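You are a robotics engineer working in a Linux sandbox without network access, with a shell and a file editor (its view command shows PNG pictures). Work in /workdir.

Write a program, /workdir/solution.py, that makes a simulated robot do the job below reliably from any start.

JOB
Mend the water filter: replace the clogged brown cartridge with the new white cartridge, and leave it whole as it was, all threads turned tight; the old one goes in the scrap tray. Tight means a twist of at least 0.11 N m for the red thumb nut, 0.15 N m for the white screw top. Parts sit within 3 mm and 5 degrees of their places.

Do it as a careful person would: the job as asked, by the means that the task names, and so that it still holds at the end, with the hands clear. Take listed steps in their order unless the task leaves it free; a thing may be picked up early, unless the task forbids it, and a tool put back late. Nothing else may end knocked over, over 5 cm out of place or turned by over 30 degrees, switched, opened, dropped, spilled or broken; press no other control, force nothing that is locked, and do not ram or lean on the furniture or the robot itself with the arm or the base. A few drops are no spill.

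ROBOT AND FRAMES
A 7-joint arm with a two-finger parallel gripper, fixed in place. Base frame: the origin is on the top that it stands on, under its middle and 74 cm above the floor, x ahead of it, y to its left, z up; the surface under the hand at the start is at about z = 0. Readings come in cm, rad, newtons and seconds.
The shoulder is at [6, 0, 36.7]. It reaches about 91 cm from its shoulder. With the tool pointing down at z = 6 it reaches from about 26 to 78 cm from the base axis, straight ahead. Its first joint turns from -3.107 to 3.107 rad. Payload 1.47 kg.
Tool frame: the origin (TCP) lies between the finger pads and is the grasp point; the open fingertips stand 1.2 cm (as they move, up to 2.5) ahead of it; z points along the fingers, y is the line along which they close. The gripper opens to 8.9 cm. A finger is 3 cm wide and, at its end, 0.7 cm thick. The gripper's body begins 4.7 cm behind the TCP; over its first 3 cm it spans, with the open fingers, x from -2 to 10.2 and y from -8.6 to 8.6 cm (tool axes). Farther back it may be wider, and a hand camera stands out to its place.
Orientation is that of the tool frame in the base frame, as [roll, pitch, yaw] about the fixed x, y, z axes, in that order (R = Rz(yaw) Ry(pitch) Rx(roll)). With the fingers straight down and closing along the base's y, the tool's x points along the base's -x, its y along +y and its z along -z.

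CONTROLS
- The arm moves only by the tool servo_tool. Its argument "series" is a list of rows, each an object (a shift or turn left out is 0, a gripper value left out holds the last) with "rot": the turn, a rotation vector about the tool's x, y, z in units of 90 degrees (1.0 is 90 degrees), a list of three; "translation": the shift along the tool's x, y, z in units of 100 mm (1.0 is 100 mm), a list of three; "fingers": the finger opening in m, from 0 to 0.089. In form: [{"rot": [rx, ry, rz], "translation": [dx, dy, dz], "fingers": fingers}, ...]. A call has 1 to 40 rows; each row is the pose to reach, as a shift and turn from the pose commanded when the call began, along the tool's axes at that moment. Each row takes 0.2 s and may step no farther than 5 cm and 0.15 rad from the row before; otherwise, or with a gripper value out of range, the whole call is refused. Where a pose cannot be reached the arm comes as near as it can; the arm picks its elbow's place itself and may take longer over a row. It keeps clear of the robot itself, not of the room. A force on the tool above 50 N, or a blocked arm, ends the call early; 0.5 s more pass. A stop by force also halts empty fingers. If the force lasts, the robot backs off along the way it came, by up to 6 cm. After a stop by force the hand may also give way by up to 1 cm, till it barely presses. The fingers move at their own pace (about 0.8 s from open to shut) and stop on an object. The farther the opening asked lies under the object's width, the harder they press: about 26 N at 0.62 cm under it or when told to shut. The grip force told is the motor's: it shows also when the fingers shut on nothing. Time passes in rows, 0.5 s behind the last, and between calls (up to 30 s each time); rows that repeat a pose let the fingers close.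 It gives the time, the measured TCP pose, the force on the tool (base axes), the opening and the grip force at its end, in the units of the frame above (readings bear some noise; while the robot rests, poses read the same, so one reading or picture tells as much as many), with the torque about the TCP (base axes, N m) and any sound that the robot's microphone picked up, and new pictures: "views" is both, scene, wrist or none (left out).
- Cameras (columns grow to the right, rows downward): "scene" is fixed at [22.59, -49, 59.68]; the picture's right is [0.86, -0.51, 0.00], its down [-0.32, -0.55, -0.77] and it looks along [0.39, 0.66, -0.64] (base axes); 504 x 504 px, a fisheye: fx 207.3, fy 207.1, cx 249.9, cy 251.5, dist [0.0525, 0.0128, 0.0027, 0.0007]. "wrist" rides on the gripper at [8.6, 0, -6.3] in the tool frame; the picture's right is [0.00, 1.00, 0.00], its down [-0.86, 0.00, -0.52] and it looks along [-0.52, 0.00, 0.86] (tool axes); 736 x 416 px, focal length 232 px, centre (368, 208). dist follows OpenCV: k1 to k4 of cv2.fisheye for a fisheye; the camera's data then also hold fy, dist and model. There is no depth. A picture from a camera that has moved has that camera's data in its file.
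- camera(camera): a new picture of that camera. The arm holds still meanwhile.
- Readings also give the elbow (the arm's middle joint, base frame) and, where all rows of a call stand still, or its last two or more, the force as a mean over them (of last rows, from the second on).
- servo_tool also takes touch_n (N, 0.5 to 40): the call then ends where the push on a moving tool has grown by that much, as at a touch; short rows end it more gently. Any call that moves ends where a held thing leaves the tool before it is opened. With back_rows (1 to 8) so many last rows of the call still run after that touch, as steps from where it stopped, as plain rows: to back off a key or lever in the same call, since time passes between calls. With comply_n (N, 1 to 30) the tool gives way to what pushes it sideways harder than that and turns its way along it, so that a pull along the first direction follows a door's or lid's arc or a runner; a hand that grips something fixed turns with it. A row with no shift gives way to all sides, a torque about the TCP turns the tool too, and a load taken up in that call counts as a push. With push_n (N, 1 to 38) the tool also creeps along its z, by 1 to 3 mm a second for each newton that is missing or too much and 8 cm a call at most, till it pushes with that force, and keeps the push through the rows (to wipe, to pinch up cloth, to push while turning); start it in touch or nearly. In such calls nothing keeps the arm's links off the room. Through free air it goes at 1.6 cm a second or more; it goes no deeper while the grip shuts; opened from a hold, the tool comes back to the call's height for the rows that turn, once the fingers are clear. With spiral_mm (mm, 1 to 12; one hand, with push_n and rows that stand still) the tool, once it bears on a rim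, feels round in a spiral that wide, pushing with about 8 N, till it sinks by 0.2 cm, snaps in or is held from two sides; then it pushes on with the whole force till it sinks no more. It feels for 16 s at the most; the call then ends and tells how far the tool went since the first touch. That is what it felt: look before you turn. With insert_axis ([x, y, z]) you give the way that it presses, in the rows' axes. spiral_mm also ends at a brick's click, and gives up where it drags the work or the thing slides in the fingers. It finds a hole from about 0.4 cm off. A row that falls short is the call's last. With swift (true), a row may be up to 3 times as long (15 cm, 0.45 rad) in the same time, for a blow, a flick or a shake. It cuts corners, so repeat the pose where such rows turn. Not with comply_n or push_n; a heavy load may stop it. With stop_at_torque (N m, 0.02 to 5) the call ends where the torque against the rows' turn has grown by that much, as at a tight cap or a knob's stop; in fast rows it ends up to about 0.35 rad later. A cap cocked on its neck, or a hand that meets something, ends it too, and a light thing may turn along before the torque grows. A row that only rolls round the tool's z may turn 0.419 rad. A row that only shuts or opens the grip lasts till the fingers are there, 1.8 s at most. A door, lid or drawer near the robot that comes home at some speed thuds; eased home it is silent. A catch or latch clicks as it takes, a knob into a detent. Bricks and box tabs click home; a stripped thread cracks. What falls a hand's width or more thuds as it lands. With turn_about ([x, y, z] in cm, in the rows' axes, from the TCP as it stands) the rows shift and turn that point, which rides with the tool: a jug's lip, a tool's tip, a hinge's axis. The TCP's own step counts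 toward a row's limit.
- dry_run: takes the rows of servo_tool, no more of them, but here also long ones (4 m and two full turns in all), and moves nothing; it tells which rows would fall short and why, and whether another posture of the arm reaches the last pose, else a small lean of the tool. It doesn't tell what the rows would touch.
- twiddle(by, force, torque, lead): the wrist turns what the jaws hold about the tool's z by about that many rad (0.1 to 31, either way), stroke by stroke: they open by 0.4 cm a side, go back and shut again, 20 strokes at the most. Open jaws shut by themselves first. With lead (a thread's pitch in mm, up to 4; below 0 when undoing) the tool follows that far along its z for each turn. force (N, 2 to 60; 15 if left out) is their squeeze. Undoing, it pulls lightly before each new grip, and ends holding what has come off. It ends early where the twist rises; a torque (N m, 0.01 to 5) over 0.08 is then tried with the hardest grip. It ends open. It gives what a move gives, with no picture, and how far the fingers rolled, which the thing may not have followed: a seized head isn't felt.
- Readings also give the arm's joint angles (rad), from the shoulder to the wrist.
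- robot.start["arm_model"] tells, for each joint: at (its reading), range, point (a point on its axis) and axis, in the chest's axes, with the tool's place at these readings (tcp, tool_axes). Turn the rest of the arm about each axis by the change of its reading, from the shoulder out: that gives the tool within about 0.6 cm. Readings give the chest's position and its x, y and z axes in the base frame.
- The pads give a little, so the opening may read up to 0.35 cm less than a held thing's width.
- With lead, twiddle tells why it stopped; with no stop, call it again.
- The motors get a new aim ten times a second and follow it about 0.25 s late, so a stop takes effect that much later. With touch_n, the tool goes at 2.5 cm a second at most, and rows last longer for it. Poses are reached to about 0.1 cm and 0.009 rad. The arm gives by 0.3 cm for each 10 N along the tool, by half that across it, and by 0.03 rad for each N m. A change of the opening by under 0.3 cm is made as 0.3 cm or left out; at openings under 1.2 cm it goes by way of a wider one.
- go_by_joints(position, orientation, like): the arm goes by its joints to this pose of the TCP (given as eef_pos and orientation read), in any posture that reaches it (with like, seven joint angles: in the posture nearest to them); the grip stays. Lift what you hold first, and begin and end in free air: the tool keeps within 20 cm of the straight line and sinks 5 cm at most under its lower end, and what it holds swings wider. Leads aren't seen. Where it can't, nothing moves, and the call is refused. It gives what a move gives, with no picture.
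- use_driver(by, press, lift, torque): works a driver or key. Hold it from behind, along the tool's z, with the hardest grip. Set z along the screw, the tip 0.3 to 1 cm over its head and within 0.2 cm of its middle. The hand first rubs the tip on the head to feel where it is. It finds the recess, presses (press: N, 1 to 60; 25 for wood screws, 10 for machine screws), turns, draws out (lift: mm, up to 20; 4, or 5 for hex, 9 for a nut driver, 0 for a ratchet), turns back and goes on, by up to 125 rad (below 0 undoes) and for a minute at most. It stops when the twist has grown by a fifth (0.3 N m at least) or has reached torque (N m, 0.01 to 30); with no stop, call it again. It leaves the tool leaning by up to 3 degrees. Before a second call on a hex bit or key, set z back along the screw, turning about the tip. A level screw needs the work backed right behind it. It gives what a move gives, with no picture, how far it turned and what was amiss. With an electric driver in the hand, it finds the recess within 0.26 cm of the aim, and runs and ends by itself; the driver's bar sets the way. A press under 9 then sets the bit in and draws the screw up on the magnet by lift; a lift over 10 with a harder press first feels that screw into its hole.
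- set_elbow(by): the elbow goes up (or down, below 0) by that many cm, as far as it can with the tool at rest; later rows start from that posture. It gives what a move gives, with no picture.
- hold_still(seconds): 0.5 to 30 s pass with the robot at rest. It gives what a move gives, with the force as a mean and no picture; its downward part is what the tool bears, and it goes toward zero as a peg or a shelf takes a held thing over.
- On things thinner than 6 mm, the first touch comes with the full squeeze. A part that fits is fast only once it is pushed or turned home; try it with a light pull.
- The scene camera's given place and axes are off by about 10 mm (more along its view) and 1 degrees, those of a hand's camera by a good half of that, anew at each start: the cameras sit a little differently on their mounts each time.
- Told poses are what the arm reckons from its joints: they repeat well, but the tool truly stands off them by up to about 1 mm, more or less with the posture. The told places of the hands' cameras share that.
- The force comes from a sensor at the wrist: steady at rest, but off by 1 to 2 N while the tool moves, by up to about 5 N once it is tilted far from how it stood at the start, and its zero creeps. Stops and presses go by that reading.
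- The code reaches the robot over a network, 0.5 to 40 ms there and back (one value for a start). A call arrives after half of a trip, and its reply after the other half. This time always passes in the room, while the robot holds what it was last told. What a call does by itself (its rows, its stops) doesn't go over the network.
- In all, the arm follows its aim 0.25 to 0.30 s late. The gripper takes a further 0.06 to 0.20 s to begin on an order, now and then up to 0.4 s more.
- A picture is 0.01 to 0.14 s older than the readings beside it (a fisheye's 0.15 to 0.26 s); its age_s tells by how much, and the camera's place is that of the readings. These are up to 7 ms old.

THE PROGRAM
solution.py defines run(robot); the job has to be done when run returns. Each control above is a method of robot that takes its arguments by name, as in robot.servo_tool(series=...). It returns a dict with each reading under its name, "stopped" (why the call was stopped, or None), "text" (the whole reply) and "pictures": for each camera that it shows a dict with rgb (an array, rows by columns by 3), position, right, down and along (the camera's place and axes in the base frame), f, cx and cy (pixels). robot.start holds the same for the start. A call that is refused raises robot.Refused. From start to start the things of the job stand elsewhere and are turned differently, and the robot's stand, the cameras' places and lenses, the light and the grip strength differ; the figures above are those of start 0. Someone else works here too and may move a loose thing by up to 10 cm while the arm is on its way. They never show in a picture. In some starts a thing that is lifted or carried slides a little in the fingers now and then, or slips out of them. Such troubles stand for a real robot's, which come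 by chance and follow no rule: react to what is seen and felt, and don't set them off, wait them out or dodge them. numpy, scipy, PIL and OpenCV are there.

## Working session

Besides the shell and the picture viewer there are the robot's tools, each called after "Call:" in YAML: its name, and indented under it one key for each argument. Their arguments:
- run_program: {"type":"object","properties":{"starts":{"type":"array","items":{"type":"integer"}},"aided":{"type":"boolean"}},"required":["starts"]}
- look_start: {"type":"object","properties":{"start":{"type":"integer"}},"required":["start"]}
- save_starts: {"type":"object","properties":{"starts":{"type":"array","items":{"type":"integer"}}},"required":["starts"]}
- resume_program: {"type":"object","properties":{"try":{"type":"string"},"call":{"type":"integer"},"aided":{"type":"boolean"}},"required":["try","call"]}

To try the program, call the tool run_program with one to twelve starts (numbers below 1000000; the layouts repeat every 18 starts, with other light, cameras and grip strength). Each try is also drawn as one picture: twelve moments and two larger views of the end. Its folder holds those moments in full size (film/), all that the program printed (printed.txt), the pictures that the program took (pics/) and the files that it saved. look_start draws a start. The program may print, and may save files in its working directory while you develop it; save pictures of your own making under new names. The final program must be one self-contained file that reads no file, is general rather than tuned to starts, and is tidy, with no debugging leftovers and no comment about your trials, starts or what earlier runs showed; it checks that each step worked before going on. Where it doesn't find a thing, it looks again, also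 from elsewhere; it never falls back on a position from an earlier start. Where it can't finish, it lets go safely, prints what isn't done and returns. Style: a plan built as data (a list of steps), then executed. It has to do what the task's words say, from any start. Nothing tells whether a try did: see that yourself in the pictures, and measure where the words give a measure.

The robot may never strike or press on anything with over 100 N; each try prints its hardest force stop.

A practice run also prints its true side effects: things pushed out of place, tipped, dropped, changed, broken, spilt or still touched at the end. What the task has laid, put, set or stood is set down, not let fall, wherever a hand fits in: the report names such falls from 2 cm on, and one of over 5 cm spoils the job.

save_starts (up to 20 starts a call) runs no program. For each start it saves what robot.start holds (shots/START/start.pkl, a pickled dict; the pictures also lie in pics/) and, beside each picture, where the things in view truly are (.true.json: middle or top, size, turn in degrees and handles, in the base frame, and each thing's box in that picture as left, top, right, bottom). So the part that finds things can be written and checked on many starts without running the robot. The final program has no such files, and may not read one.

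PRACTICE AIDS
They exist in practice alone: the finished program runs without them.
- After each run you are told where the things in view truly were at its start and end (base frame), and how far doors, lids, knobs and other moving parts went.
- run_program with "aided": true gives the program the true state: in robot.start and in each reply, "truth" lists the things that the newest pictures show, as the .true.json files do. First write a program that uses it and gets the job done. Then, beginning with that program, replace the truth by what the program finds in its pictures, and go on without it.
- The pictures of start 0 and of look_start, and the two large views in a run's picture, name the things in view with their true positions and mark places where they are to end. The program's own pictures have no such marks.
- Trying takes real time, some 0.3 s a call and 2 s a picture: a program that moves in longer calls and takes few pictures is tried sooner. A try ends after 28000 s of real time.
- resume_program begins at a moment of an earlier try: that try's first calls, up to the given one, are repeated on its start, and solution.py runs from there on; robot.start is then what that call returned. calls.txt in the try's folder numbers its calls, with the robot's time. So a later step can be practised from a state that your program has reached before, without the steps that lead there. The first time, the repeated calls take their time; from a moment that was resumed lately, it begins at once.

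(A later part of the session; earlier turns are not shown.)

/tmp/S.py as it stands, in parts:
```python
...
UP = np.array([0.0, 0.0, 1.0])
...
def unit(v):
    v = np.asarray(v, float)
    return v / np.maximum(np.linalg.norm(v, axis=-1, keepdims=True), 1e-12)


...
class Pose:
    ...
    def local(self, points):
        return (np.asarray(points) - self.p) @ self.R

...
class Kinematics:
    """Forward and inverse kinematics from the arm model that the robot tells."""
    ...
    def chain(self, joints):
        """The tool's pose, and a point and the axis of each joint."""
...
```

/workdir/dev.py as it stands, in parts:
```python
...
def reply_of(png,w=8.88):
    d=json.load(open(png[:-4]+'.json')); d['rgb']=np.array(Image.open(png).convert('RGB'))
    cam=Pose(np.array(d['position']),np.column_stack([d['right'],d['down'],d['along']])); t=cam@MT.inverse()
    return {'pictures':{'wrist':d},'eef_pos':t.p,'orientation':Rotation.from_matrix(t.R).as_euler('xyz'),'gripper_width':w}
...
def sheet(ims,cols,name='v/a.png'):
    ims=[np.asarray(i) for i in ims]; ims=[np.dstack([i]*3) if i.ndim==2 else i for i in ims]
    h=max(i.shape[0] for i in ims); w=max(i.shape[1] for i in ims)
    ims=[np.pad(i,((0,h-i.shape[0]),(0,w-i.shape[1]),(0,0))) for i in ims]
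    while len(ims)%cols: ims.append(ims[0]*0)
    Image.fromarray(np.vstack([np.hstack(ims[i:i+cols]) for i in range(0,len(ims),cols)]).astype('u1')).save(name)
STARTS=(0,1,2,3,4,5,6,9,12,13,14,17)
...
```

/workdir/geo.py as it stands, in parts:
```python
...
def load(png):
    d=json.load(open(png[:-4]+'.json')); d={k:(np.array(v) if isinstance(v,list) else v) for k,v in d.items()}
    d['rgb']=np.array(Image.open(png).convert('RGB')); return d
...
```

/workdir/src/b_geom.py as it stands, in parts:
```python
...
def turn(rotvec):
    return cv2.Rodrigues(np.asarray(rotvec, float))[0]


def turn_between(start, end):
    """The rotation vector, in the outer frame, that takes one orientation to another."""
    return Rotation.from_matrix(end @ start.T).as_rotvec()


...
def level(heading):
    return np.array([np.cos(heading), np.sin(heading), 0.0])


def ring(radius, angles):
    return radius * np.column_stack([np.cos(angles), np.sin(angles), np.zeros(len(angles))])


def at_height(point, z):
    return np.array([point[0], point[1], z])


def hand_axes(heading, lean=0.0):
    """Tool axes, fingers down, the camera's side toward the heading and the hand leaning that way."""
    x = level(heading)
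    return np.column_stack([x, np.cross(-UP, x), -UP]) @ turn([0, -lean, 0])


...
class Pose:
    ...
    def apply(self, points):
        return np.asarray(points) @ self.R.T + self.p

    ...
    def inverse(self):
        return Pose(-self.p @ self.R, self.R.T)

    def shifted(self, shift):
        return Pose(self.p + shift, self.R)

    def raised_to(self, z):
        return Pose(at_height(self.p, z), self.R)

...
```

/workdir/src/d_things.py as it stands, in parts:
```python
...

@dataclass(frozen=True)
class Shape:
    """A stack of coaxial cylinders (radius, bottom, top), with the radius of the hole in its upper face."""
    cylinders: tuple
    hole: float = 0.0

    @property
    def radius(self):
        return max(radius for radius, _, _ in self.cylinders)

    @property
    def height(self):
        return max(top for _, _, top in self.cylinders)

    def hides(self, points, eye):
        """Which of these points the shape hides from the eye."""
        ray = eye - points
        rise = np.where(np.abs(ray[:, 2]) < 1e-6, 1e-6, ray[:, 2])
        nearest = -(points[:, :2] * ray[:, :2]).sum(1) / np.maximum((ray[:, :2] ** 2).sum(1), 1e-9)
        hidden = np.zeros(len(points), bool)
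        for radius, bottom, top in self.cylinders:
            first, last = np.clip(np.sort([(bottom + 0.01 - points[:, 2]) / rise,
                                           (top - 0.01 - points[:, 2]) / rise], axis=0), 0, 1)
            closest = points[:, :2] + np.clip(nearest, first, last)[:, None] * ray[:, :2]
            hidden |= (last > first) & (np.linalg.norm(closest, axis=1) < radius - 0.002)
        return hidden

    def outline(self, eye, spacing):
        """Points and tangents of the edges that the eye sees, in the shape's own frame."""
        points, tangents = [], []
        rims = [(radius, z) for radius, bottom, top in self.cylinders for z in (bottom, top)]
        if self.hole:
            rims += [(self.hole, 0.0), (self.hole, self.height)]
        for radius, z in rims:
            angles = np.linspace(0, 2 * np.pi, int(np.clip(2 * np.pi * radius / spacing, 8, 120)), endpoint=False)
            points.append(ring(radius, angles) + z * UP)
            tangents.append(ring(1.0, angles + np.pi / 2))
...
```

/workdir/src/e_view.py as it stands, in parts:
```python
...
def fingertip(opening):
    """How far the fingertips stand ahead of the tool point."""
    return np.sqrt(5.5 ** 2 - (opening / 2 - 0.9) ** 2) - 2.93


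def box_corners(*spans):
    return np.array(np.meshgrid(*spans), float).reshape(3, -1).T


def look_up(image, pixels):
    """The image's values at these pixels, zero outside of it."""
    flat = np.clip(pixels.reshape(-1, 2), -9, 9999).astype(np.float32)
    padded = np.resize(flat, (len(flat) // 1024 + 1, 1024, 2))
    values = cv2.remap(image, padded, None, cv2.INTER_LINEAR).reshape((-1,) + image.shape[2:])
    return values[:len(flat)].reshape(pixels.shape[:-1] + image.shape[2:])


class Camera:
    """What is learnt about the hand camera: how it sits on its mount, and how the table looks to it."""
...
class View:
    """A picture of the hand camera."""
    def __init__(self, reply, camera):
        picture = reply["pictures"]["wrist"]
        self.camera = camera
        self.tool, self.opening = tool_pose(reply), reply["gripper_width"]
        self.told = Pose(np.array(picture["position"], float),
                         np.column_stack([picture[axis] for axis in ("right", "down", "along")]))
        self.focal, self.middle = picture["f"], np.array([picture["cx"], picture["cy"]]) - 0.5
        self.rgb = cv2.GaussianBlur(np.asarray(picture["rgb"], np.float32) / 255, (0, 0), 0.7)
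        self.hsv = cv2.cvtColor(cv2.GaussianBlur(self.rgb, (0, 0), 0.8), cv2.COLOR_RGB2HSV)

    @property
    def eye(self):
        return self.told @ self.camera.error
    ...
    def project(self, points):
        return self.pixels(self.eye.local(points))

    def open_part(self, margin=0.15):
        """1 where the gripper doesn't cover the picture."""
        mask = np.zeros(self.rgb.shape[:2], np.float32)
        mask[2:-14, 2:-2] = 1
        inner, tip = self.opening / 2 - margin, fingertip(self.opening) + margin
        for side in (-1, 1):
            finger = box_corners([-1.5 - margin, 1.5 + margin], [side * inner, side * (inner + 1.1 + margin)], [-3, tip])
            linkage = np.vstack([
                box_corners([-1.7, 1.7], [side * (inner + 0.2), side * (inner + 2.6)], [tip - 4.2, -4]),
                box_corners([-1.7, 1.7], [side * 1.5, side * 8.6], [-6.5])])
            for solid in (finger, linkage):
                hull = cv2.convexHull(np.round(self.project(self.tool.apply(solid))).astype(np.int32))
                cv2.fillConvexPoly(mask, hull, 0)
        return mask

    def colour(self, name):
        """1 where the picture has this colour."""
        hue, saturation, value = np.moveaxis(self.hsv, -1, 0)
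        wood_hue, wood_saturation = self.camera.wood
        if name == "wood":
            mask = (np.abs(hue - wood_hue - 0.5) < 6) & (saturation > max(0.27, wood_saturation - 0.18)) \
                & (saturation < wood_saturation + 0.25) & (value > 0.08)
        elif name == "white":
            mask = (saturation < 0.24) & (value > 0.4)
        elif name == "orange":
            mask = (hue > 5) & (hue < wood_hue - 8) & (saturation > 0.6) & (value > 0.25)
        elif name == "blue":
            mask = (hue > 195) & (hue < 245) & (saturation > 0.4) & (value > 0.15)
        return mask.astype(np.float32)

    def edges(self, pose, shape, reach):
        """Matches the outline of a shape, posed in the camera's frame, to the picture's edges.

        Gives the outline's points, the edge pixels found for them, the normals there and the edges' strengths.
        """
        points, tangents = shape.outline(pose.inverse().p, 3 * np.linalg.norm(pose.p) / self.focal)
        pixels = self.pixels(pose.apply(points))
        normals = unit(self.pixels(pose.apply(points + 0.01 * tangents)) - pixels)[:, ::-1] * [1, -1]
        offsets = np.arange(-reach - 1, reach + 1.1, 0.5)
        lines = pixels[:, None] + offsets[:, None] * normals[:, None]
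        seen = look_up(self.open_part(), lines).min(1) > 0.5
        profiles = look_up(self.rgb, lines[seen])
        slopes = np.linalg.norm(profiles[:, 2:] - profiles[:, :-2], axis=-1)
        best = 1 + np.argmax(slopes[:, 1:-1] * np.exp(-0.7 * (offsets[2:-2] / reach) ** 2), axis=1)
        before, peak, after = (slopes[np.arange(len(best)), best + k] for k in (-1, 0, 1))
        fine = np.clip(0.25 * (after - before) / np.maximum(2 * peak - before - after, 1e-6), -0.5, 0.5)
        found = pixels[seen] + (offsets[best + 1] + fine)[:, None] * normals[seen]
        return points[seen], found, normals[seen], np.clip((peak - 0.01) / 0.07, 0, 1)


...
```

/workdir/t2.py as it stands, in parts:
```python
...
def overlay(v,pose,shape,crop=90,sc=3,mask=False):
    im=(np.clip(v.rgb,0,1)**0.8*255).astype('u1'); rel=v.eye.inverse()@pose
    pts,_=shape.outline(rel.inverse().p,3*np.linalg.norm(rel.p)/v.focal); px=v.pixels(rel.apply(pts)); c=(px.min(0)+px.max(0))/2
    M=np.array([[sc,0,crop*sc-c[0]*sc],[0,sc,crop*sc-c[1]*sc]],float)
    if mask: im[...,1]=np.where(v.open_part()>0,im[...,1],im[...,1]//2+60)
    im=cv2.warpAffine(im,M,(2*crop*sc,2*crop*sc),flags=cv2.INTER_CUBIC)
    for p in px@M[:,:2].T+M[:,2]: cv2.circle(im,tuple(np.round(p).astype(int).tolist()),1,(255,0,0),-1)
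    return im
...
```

View /workdir/v/a.png

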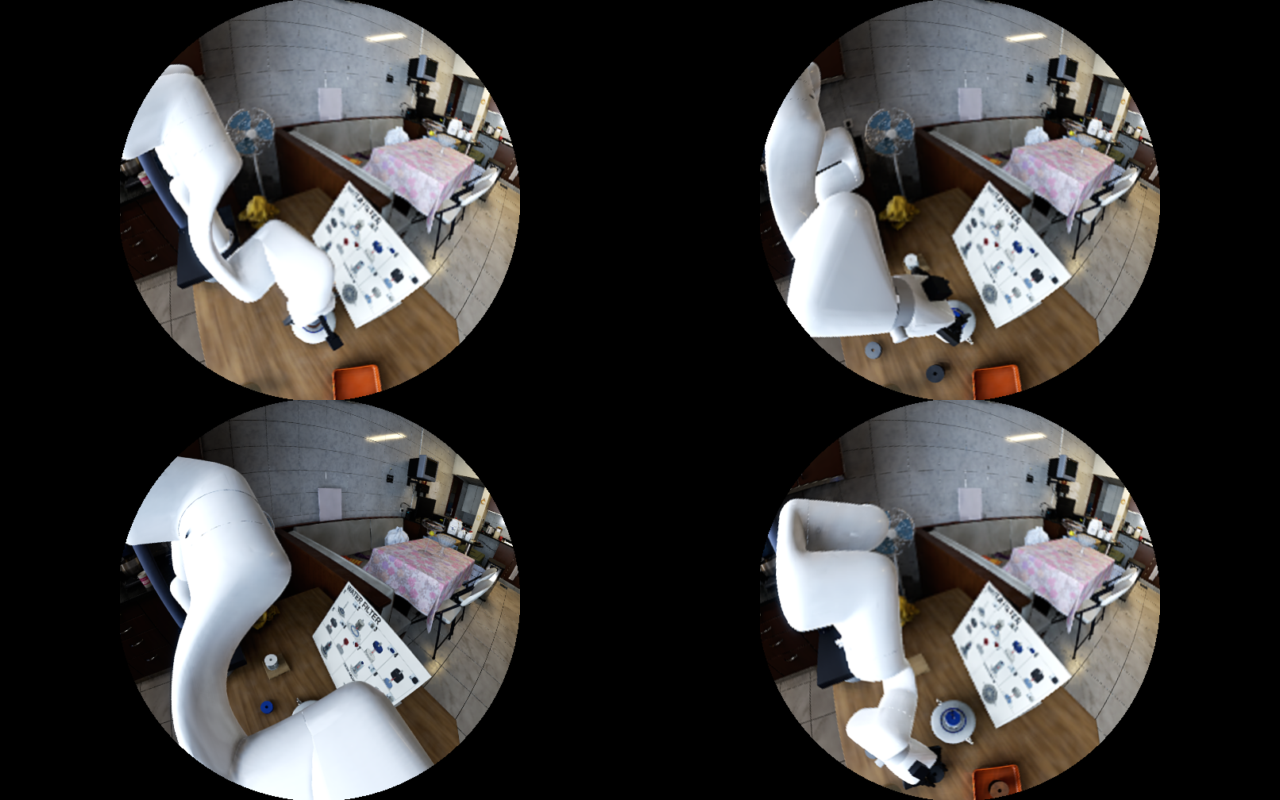

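```bash
cd /workdir && python3 - <<'E'
from dev import *
st=pickle.load(open('shots/0/start.pkl','rb')); k=Kinematics(st)
for q in (np.zeros(7),np.array([0,0.1,0,2.1,0,0.9,np.pi])):
    t,p,a=k.chain(q); print(t.p,t.R[:,0],t.R[:,2]); print(np.c_[p,a,t.local(p)])
print(k.low,k.high)
ims=[]
for r in ('003','007','008','009','011'):
    im=Image.open(f'runs/{r}_start0/film.png').convert('RGB'); print(im.size); ims.append(im)
h=ims[0].height
sheet([im.crop((0,int(h*0.55),im.width,h)).resize((1200,int(h*0.45*1200/im.width))) for im in (ims[1],ims[2],ims[3])],1)
E
```

```text
[ -4.076   0.003 124.931] [-1.     0.    -0.001] [-0.001 -0.001  1.   ]
[[  6.01    0.     36.7     0.      0.      1.    -10.034   0.071 -88.237]
 [  6.01    0.     36.7    -0.      1.      0.    -10.034   0.071 -88.237]
 [  6.016  -0.001  66.003   0.      0.      1.    -10.057   0.049 -58.934]
 [ 11.264   0.005  66.004  -0.      1.     -0.    -15.305   0.044 -58.936]
 [  3.522   0.001 100.252   0.      0.      1.     -7.583   0.021 -24.684]
 [  3.522   0.001 100.252  -0.      1.     -0.     -7.583   0.021 -24.684]
 [ -4.077  -0.001 109.951   0.      0.      1.      0.01    0.016 -14.98 ]]
[55.025 -0.003 27.096] [-0.999 -0.    -0.041] [ 0.041  0.001 -0.999]
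[[  6.01    0.     36.7     0.      0.      1.     48.583   0.023 -11.595]
 [  6.01    0.     36.7    -0.      1.      0.     48.583   0.023 -11.595]
 [  8.942  -0.001  65.856   0.1     0.      0.995  44.464   0.048 -40.607]
 [ 14.163   0.005  65.333  -0.      1.     -0.     39.269   0.051 -39.872]
 [ 46.408   0.002  51.438   0.808   0.     -0.589   7.617   0.029 -24.673]
 [ 46.408   0.002  51.438  -0.      1.     -0.      7.617   0.029 -24.673]
 [ 54.404  -0.     42.063   0.041  -0.     -0.999   0.01    0.016 -14.98 ]]
[-3.054 -2.025 -3.054 -0.052 -3.054 -1.658 -3.054] [3.054 2.059 3.054 3.159 3.054 3.107 3.054]
(1280, 1000)
(1280, 1000)
(1280, 1000)
(1280, 1000)
(1280, 1000)
```

View /workdir/v/a.png

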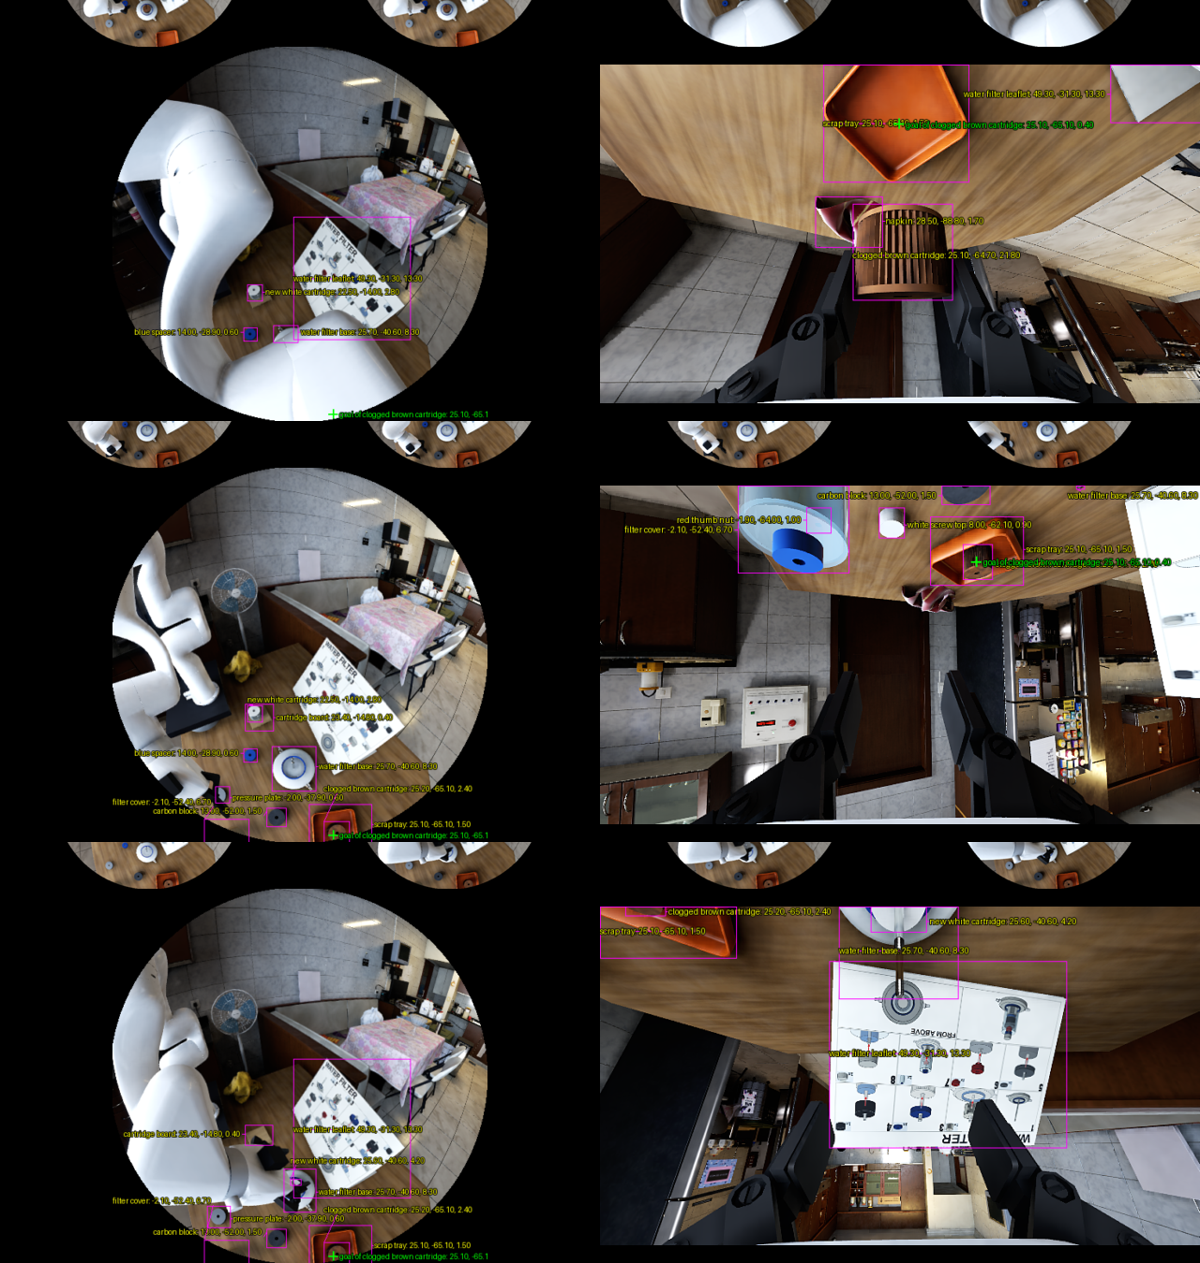

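```bash
cd /workdir && python3 - <<'E'
from dev import *
import re
rows=[]
for s in STARTS:
    st=pickle.load(open(f'shots/{s}/start.pkl','rb')); k=Kinematics(st)
    calls=[l.split() for l in open(f'runs/012_start{s}/calls.txt')]
    T={float(c[1]):float(c[1])-float(p[1]) for p,c in zip(calls,calls[1:]) if c[3]=='go_by_joints'}
    q0=None
    for l in open(f'runs/012_start{s}/printed.txt'):
        if l.startswith('go '):
            a=[np.array(x.split(),float) for x in re.findall(r'\[([^]]*)\]',l)]; q=a[1]+a[2]; t=float(l.split()[-2])
            if q0 is not None and t in T:
                P=np.array([k.chain(q0+(q-q0)*u)[0].p for u in np.linspace(0,1,15)]); d=unit(P[-1]-P[0]); dev=np.linalg.norm(np.cross(P-P[0],d),axis=1).max()
                rows.append((np.abs(q-q0).max(),T[t],dev,min(P[0,2],P[-1,2])-P[:,2].min(),np.abs(q-q0).argmax(),np.linalg.norm(np.diff(P,axis=0),axis=1).sum()))
            q0=q
rows=np.array(sorted(rows)); print(rows[::4].round(2))
E
cat runs/012_start*/printed.txt | grep -c refused
```

```text
[[ 0.16  1.    0.21  0.    1.    7.78]
 [ 0.44  1.5   2.53  0.    0.   28.31]
 [ 0.64  1.5   2.38  0.    6.   23.79]
 [ 0.68  1.5   2.42  0.    6.   24.33]
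 [ 0.69  1.9   0.94  0.    6.   19.05]
 [ 0.71  1.5   0.85  0.    5.    9.4 ]
 [ 0.73  1.6   0.96  0.    5.    9.54]
 [ 0.77  1.6   2.13  0.    6.   25.85]
 [ 0.8   1.7   2.1   0.    6.   25.84]
 [ 0.83  1.8   1.88  0.    6.   23.68]
 [ 0.85  2.6   1.86  0.    6.   23.78]
 [ 0.87  1.8   0.35  0.    6.    9.97]
 [ 0.89  1.8   0.77  0.    6.   10.22]
 [ 0.91  1.9   0.64  0.    6.   10.21]
 [ 0.93  1.8   1.85  0.    6.   25.8 ]
 [ 0.99  1.8   0.54  0.    6.    9.92]
 [ 1.07  1.9   1.01  0.    6.   16.19]
 [ 1.09  2.1   1.7   0.    6.   23.93]
 [ 1.12  2.1   1.72  0.    6.   23.84]
 [ 1.24  2.1   1.23  0.    6.   16.24]
 [ 1.52  2.4   0.06  0.    6.    0.54]
 [ 1.56  2.6   0.01  0.    6.    0.31]
 [ 1.58  2.6   0.01  0.    6.    0.09]
 [ 1.59  2.5   0.01  0.    6.    0.65]
 [ 1.59  2.6   0.    0.    6.    0.01]
 [ 1.6   2.6   0.    0.    6.    0.  ]
 [ 1.6   2.5   0.    0.    6.    0.25]
 [ 1.61  2.6   0.    0.    6.    0.57]
 [ 1.65  2.6   0.03  0.    6.    0.35]
 [ 1.66  2.8   4.85  0.31  6.   45.9 ]
 [ 1.68  2.7   0.03  0.    6.    0.36]
 [ 2.3   3.3   4.28  0.    6.   35.5 ]
 [ 2.43  3.5   5.22  0.    6.   41.72]
 [ 2.65  3.7   5.26  0.    6.   42.06]]
22
```

```bash
cd /workdir && python3 - <<'E'
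from dev import *
def crop(f,box,sc):
    im=np.array(Image.open(f).convert('RGB').crop(box)).astype(float)/255
    return Image.fromarray((im**0.7*255).astype('u1')).resize(((box[2]-box[0])*sc,(box[3]-box[1])*sc),Image.LANCZOS)
B=(290,200,450,370)
L=[('005',112),('005',119),('005',122),('005',133),('005',137),('010',404),('010',407),('011',465),('011',471),('011',490),('009',269),('009',302)]
sheet([crop(f'runs/{r}_start0/pics/{n:03d}_wrist.png',(268,170,468,390),2) for r,n in L],4)
E
```

```text
(no output)
```

View /workdir/v/a.png

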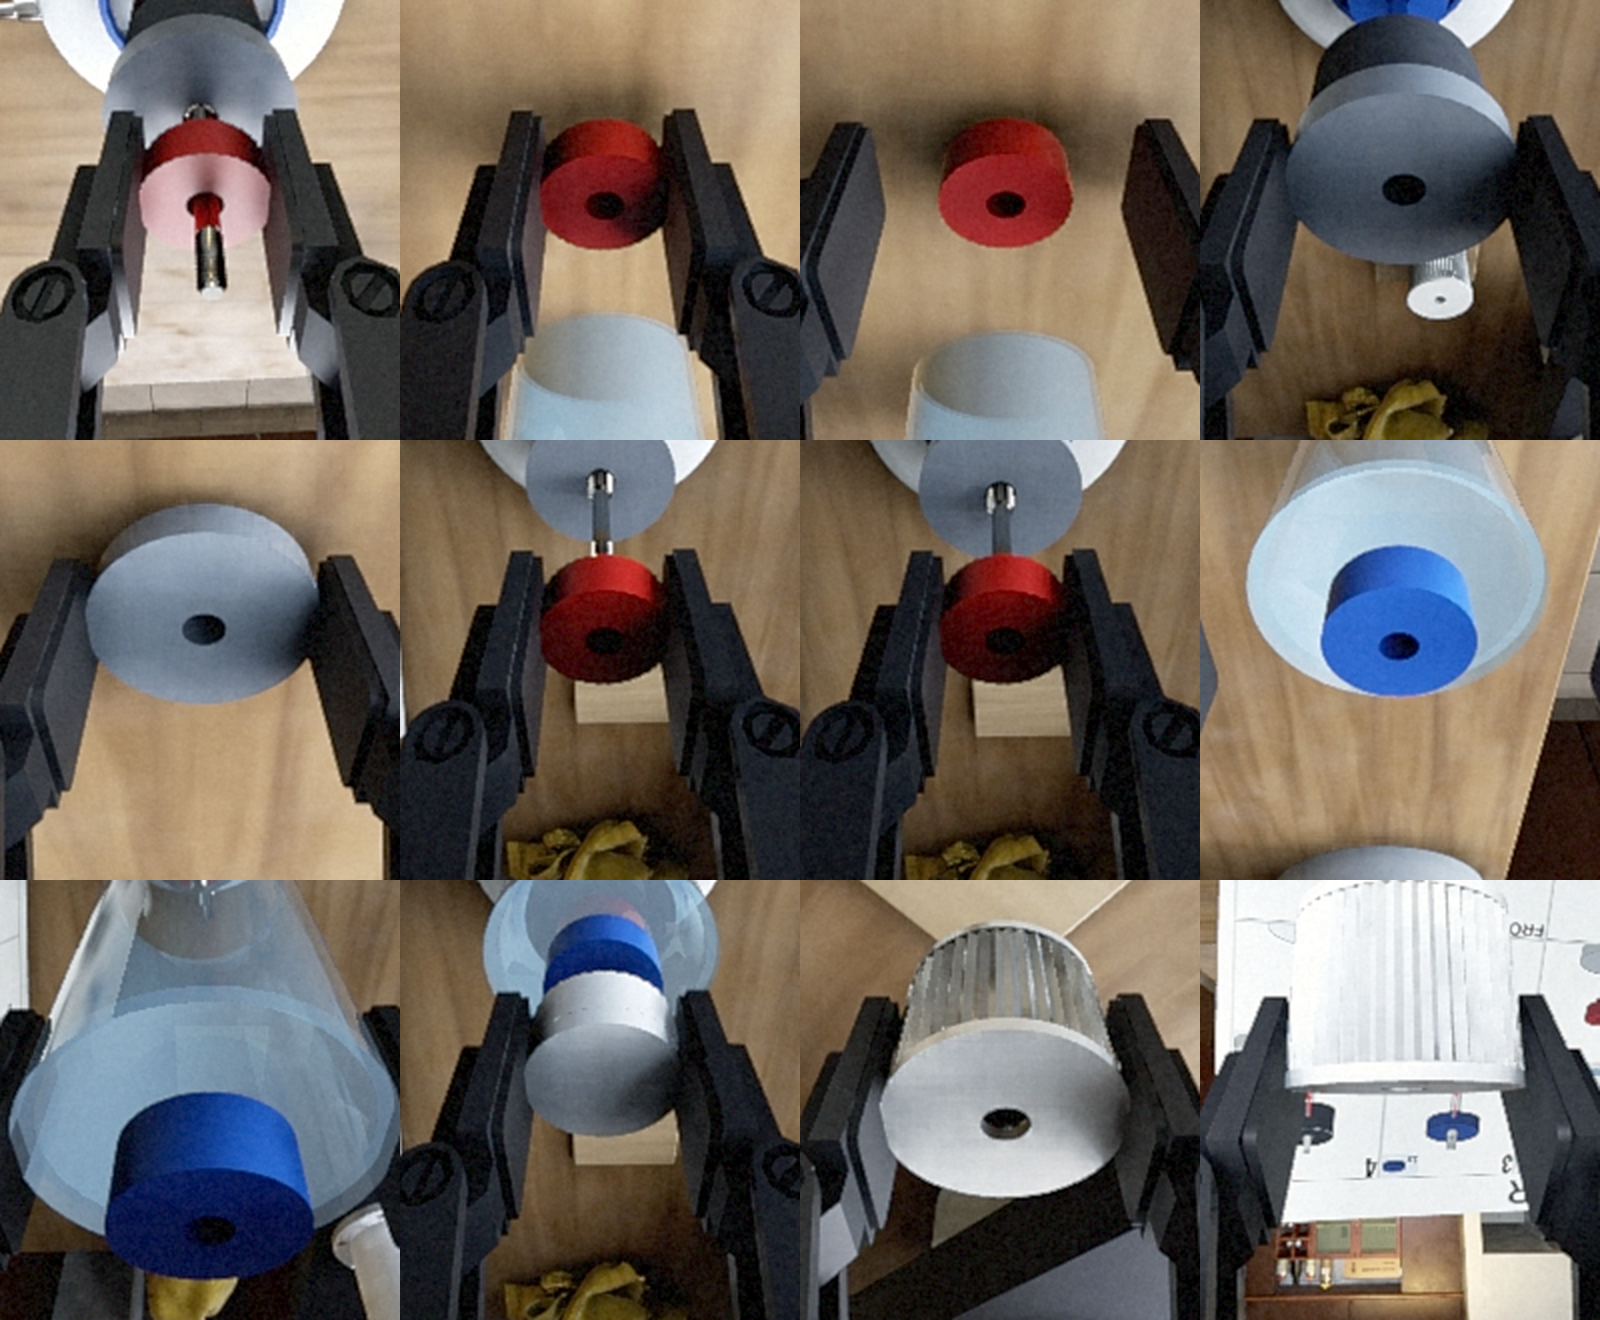

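```bash
cd /workdir && python3 - <<'E'
s=open('src/d_things.py').read()
s=s.replace('''    """A stack of coaxial cylinders (radius, bottom, top), with the radius of the hole in its upper face."""
    cylinders: tuple
    hole: float = 0.0
''','''    """A stack of coaxial cylinders (radius, bottom, top) with a hole; screens only hide what is behind them."""
    cylinders: tuple
    hole: float = 0.0
    screens: tuple = ()
''').replace("for radius, bottom, top in self.cylinders:\n            first","for radius, bottom, top in self.cylinders + self.screens:\n            first")
s=s.replace('''    def hides(self''','''    def hull(self, margin=0.0):
        """Points around the shape."""
        angles = np.arange(12) * np.pi / 6
        return np.vstack([ring(self.radius + margin, angles) + z * UP for z in (-margin, self.height + margin)])

    def hides(self''')
s=s[:s.index('BASE = ')]+'''@dataclass(frozen=True)
class Part:
    name: str
    shape: Shape
    seat: float  # height of its bottom in the whole filter
    grip: float  # height of the tool point over its bottom
    lean: float = 0.0
    pitch: float = 0.0  # of its thread, in mm
    twist: float = 0.0  # to which it is turned tight

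    @property
    def width(self):
        return 2 * self.shape.radius

    def on_rod(self):
        return tuple((radius, self.seat + bottom, self.seat + top) for radius, bottom, top in self.shape.cylinders)

    def grasp(self, heading):
        """The tool's pose in the part's frame."""
        return Pose(self.grip * UP + (0.25 if self.lean else 0.0) * level(heading), hand_axes(heading, self.lean))


LEAN = np.radians(38)
ROD_TIP = 16.6
BASE = ((7.2, 0.0, 1.5), (4.1, 1.5, 2.5))
CARTRIDGE = Shape(((2.5, 0.0, 4.0),), 0.45)
OLD = Part("brown cartridge", CARTRIDGE, seat=2.2, grip=4.6, lean=LEAN)
NEW = Part("white cartridge", CARTRIDGE, seat=2.2, grip=4.6, lean=LEAN)
SPACER = Part("blue spacer", Shape(((2.2, 0.0, 1.1),), 0.45), seat=6.2, grip=2.9, lean=LEAN)
CARBON = Part("carbon block", Shape(((2.5, 0.0, 3.0),), 0.45), seat=7.3, grip=3.2, lean=LEAN)
PLATE = Part("pressure plate", Shape(((2.7, 0.0, 1.1),), 0.45), seat=10.3, grip=2.45)
NUT = Part("red thumb nut", Shape(((0.8, 0.0, 0.7), (1.5, 0.7, 1.9)), 0.4), seat=11.4, grip=2.8, pitch=1.25, twist=0.2)
COVER = Part("cover", Shape(((3.6, 0.0, 11.9), (1.7, 11.9, 13.3)), 0.4), seat=2.2, grip=11.0)
TOP = Part("white screw top", Shape(((1.8, 0.0, 1.8),)), seat=15.5, grip=2.6, pitch=1.0, twist=0.26)
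WHOLE_FILTER = Shape(BASE + ((3.6, 2.5, 14.1), (1.7, 14.1, 15.5)) + TOP.on_rod())
'''
open('src/d_things.py','w').write(s)

s=open('src/e_view.py').read()
s=s.replace('''cv2.COLOR_RGB2HSV)

    @property''','''cv2.COLOR_RGB2HSV)
        self.in_the_way = []

    @property''')
a=s.index('    def open_part'); b=s.index('    def colour')
s=s[:a]+'''    def open_part(self, margin=0.1):
        """1 where neither the gripper nor what is in the way covers the picture."""
        mask = np.zeros(self.rgb.shape[:2], np.float32)
        mask[2:-14, 2:-2] = 1
        inner, tip, edge = self.opening / 2 - margin, fingertip(self.opening) + margin, 1.5 + margin
        solids = list(self.in_the_way)
        for side in (-1, 1):
            finger = box_corners([-edge, edge], side * np.array([inner, inner + 0.9 + 2 * margin]), [tip - 5.5, tip])
            linkage = np.vstack([box_corners([-edge, edge], side * (inner + np.array([0.3, 2.8])), [tip - 3.8]),
                                 box_corners([-edge, edge], side * np.array([1.5, 8.6]), [-6.5])])
            solids += [self.tool.apply(finger), self.tool.apply(linkage)]
        for solid in solids:
            cv2.fillConvexPoly(mask, cv2.convexHull(np.round(self.project(solid)).astype(np.int32)), 0)
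        return mask

'''+s[b:]
a=s.index('    def edges')
s=s[:a]+'''    def edge_field(self, blur):
        """The strength of the picture's edges, as a vector at twice the angle of their normal."""
        across, down = (cv2.Sobel(self.rgb, cv2.CV_32F, *order, scale=0.125) for order in ((1, 0), (0, 1)))
        field = np.dstack([(across ** 2 - down ** 2).sum(-1), 2 * (across * down).sum(-1)])
        field = cv2.GaussianBlur(field, (0, 0), blur)
        return field / (np.linalg.norm(field, axis=-1, keepdims=True) + 0.02 ** 2) * self.open_part()[..., None]

    def trace(self, shape, pose, spacing):
        """The outline of a shape that is posed in the camera's frame: its points, their pixels and normals."""
        points, tangents = shape.outline(pose.inverse().p, spacing * np.linalg.norm(pose.p) / self.focal)
        pixels = self.pixels(pose.apply(points))
        return points, pixels, unit(self.pixels(pose.apply(points + 0.01 * tangents)) - pixels)[:, ::-1] * [1, -1]

    def likeness(self, field, shape, pose, shifts):
        """How well the edges bear out the shape at this pose, moved by each of the shifts."""
        eye = self.eye
        pose = eye.inverse() @ pose
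        points, _, normals = self.trace(shape, pose, 5)
        doubled = np.column_stack([normals[:, 0] ** 2 - normals[:, 1] ** 2, 2 * normals[:, 0] * normals[:, 1]])
        found = look_up(field, self.pixels(pose.apply(points) + (shifts @ eye.R)[:, None]))
        agreement = np.maximum((found * doubled).sum(-1), 0)
        return (agreement ** 3 / np.maximum((found ** 2).sum(-1), 1e-6)).sum(1) / max(len(points), 1)

    def edges(self, shape, pose, reach):
        """The outline's points in view, the edge pixels found for them, the normals there and the edges' strengths."""
        points, pixels, normals = self.trace(shape, pose, 3)
        offsets = np.arange(-reach - 1, reach + 1.1, 0.5)
        lines = pixels[:, None] + offsets[:, None] * normals[:, None]
        seen = look_up(self.open_part(), lines).min(1) > 0.5
        profiles = look_up(self.rgb, lines[seen])
        slopes = np.linalg.norm(profiles[:, 2:] - profiles[:, :-2], axis=-1)
        best = 1 + np.argmax(slopes[:, 1:-1] * np.exp(-0.7 * (offsets[2:-2] / reach) ** 2), axis=1)
        before, peak, after = (slopes[np.arange(len(best)), best + k] for k in (-1, 0, 1))
        fine = np.clip(0.25 * (after - before) / np.maximum(2 * peak - before - after, 1e-6), -0.5, 0.5)
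        found = pixels[seen] + (offsets[best + 1] + fine)[:, None] * normals[seen]
        return points[seen], found, normals[seen], np.clip((peak - 0.01) / 0.04, 0, 1)


def fit_outline(views, shape, seen_as, count, reaches):
    """Fits some values so that the shape, at seen_as(values, view) in each camera's frame, lies on the edges.

    Gives the values and the share of the outline that the pictures bear out.
    """
    values = np.zeros(count)
    for reach in reaches:
        matches = [view.edges(shape, seen_as(values, view), reach) for view in views]
        strengths = np.concatenate([match[3] for match in matches])
        if len(strengths) < 12:
            return values, 0.0

        def gaps(values):
            return np.concatenate([((view.pixels(seen_as(values, view).apply(points)) - found) * normals).sum(1)
                                   for view, (points, found, normals, _) in zip(views, matches)])

        values = least_squares(lambda values: np.r_[gaps(values) * strengths, 0.5 * values], values,
                               loss="cauchy", f_scale=0.25 * reach, xtol=1e-4, ftol=1e-4).x
    return values, float(np.mean(strengths * (np.abs(gaps(values)) < 1.2)))


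def fit_pose(views, shape, pose, freedoms, reaches=(4, 2.5, 2)):
    """Fits a shape's pose along the freedoms (rows of shift and turn); gives it with its support."""
    values, support = fit_outline(views, shape, lambda values, view: view.eye.inverse() @ pose.nudged(values @ freedoms),
                                  len(freedoms), reaches)
    return pose.nudged(values @ freedoms), support


def search(views, shape, poses, shifts, keep=3):
    """The few best fitting out of these poses, each moved by each of the shifts."""
    fields = [view.edge_field(1.5) for view in views]
    found = []
    for pose in poses:
        scores = sum(view.likeness(field, shape, pose, shifts) for view, field in zip(views, fields))
        found.append((scores.max(), pose.shifted(shifts[scores.argmax()])))
    return [pose for _, pose in sorted(found, key=lambda pair: -pair[0])[:keep]]


def square(radius, step):
    """Level shifts on a square grid."""
    line = np.arange(-round(radius / step), round(radius / step) + 1) * step
    return box_corners(line, line, [0])
'''
open('src/e_view.py','w').write(s)
s=open('src/b_geom.py').read()
s=s.replace('''    def raised_to''','''    def nudged(self, twist):
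        return Pose(self.p + twist[:3], turn(twist[3:]) @ self.R)

    def raised_to''')
open('src/b_geom.py','w').write(s)
E
cat > t7.py <<'E'
from dev import *
from t2 import overlay
cal=pickle.load(open('cal.pkl','rb')); cam=Camera()
V=[View(reply_of(f),cam) for f in sorted(glob.glob(f'runs/012_start0/pics/*wrist.png'))]
c=Pose(np.array([25.7,-40.6,0]),np.eye(3))
def seen(x,v): return (v.told@Pose(.5*x[2:5],turn(.01*x[5:8]))).inverse()@c.shifted(at_height(x,0))
x,sup=fit_outline(V[-7:],WHOLE_FILTER,seen,8,(12,8,5,3,2,1.5)); print(x,sup,cal[0]); cam.error=Pose(.5*x[2:5],turn(.01*x[5:8]))
ims=[]
for r,n,part,w in (('005',119,NUT,2.9),('010',404,NUT,2.9),('005',133,PLATE,5.35),('011',471,COVER,7.1),('011',490,TOP,3.5),('009',302,NEW,4.95),('009',298,NEW,4.95),('010',323,SPACER,4.33),('010',357,CARBON,5.0),('007',190,OLD,4.95),('010',377,PLATE,5.35),('011',501,TOP,3.5)):
    v=View(reply_of(f'runs/{r}_start0/pics/{n:03d}_wrist.png',w),cam)
    nom=v.tool@part.grasp(0).inverse(); X,Y,Z=v.tool.R.T
    sh=square(1.0,0.1)[:,:2]@np.array([X,Z])
    cand=search([v],part.shape,[nom.nudged(np.r_[0,0,0,Y*a]) for a in (-.1,0,.1)],sh)
    F=np.array([np.r_[X*.3,0,0,0],np.r_[Z*.3,0,0,0],np.r_[Y*.05,0,0,0],np.r_[0,0,0,Y*.03]])
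    res=[fit_pose([v],part.shape,p,F,(6,4,2.5,2)) for p in cand]
    for p,s in res[:2]: print(part.name,n,nom.local(p.p),np.degrees(turn_between(nom.R,p.R)@Y).round(1),round(s,2))
    p,s=max(res,key=lambda t:t[1]); ims.append(overlay(v,p,part.shape,crop=100,sc=2,mask=True))
sheet(ims,4)
E
python3 t7.py
```

```text
[ 0.096 -0.035 -0.145  1.169  0.934 -1.783  0.232  1.831] 0.9319966435432434 [-0.157  0.684  0.286 -0.018  0.008  0.009]
red thumb nut 119 [-0.121  0.002 -0.02 ] -1.0 0.93
red thumb nut 119 [-0.142  0.002 -0.036] -1.1 0.94
red thumb nut 404 [-0.024  0.015 -0.112] 0.2 0.87
red thumb nut 404 [-0.027  0.015 -0.115] 0.2 0.87
pressure plate 133 [0.022 0.011 0.051] 0.4 0.94
pressure plate 133 [0.02  0.01  0.048] 0.4 0.94
cover 471 [ 0.004 -0.002 -0.013] -0.2 0.81
cover 471 [ 0.031  0.083 -0.447] 2.1 0.41
white screw top 490 [ 0.062  0.013 -0.017] 0.9 0.96
white screw top 490 [ 0.063  0.012 -0.017] 0.9 0.96
white cartridge 302 [-0.558  0.001 -0.011] 0.5 0.75
white cartridge 302 [-0.16  -0.003  0.112] 3.3 0.87
white cartridge 298 [-0.551 -0.001 -0.011] 0.6 0.78
white cartridge 298 [-0.16  -0.005  0.112] 3.3 0.87
blue spacer 323 [-0.093 -0.011  0.006] -0.1 0.98
blue spacer 323 [-0.095 -0.011  0.006] -0.1 0.98
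carbon block 357 [ 0.219  0.047 -0.015] 1.8 0.92
carbon block 357 [ 0.219  0.048 -0.015] 1.8 0.92
brown cartridge 190 [-0.145 -0.015  0.445] -2.4 0.87
brown cartridge 190 [-0.145 -0.015  0.445] -2.4 0.86
pressure plate 377 [0.125 0.008 0.064] 0.3 0.91
pressure plate 377 [0.121 0.007 0.059] 0.3 0.92
white screw top 501 [ 0.063  0.014 -0.01 ] 0.8 0.96
white screw top 501 [ 0.066  0.013 -0.007] 0.8 0.98
```

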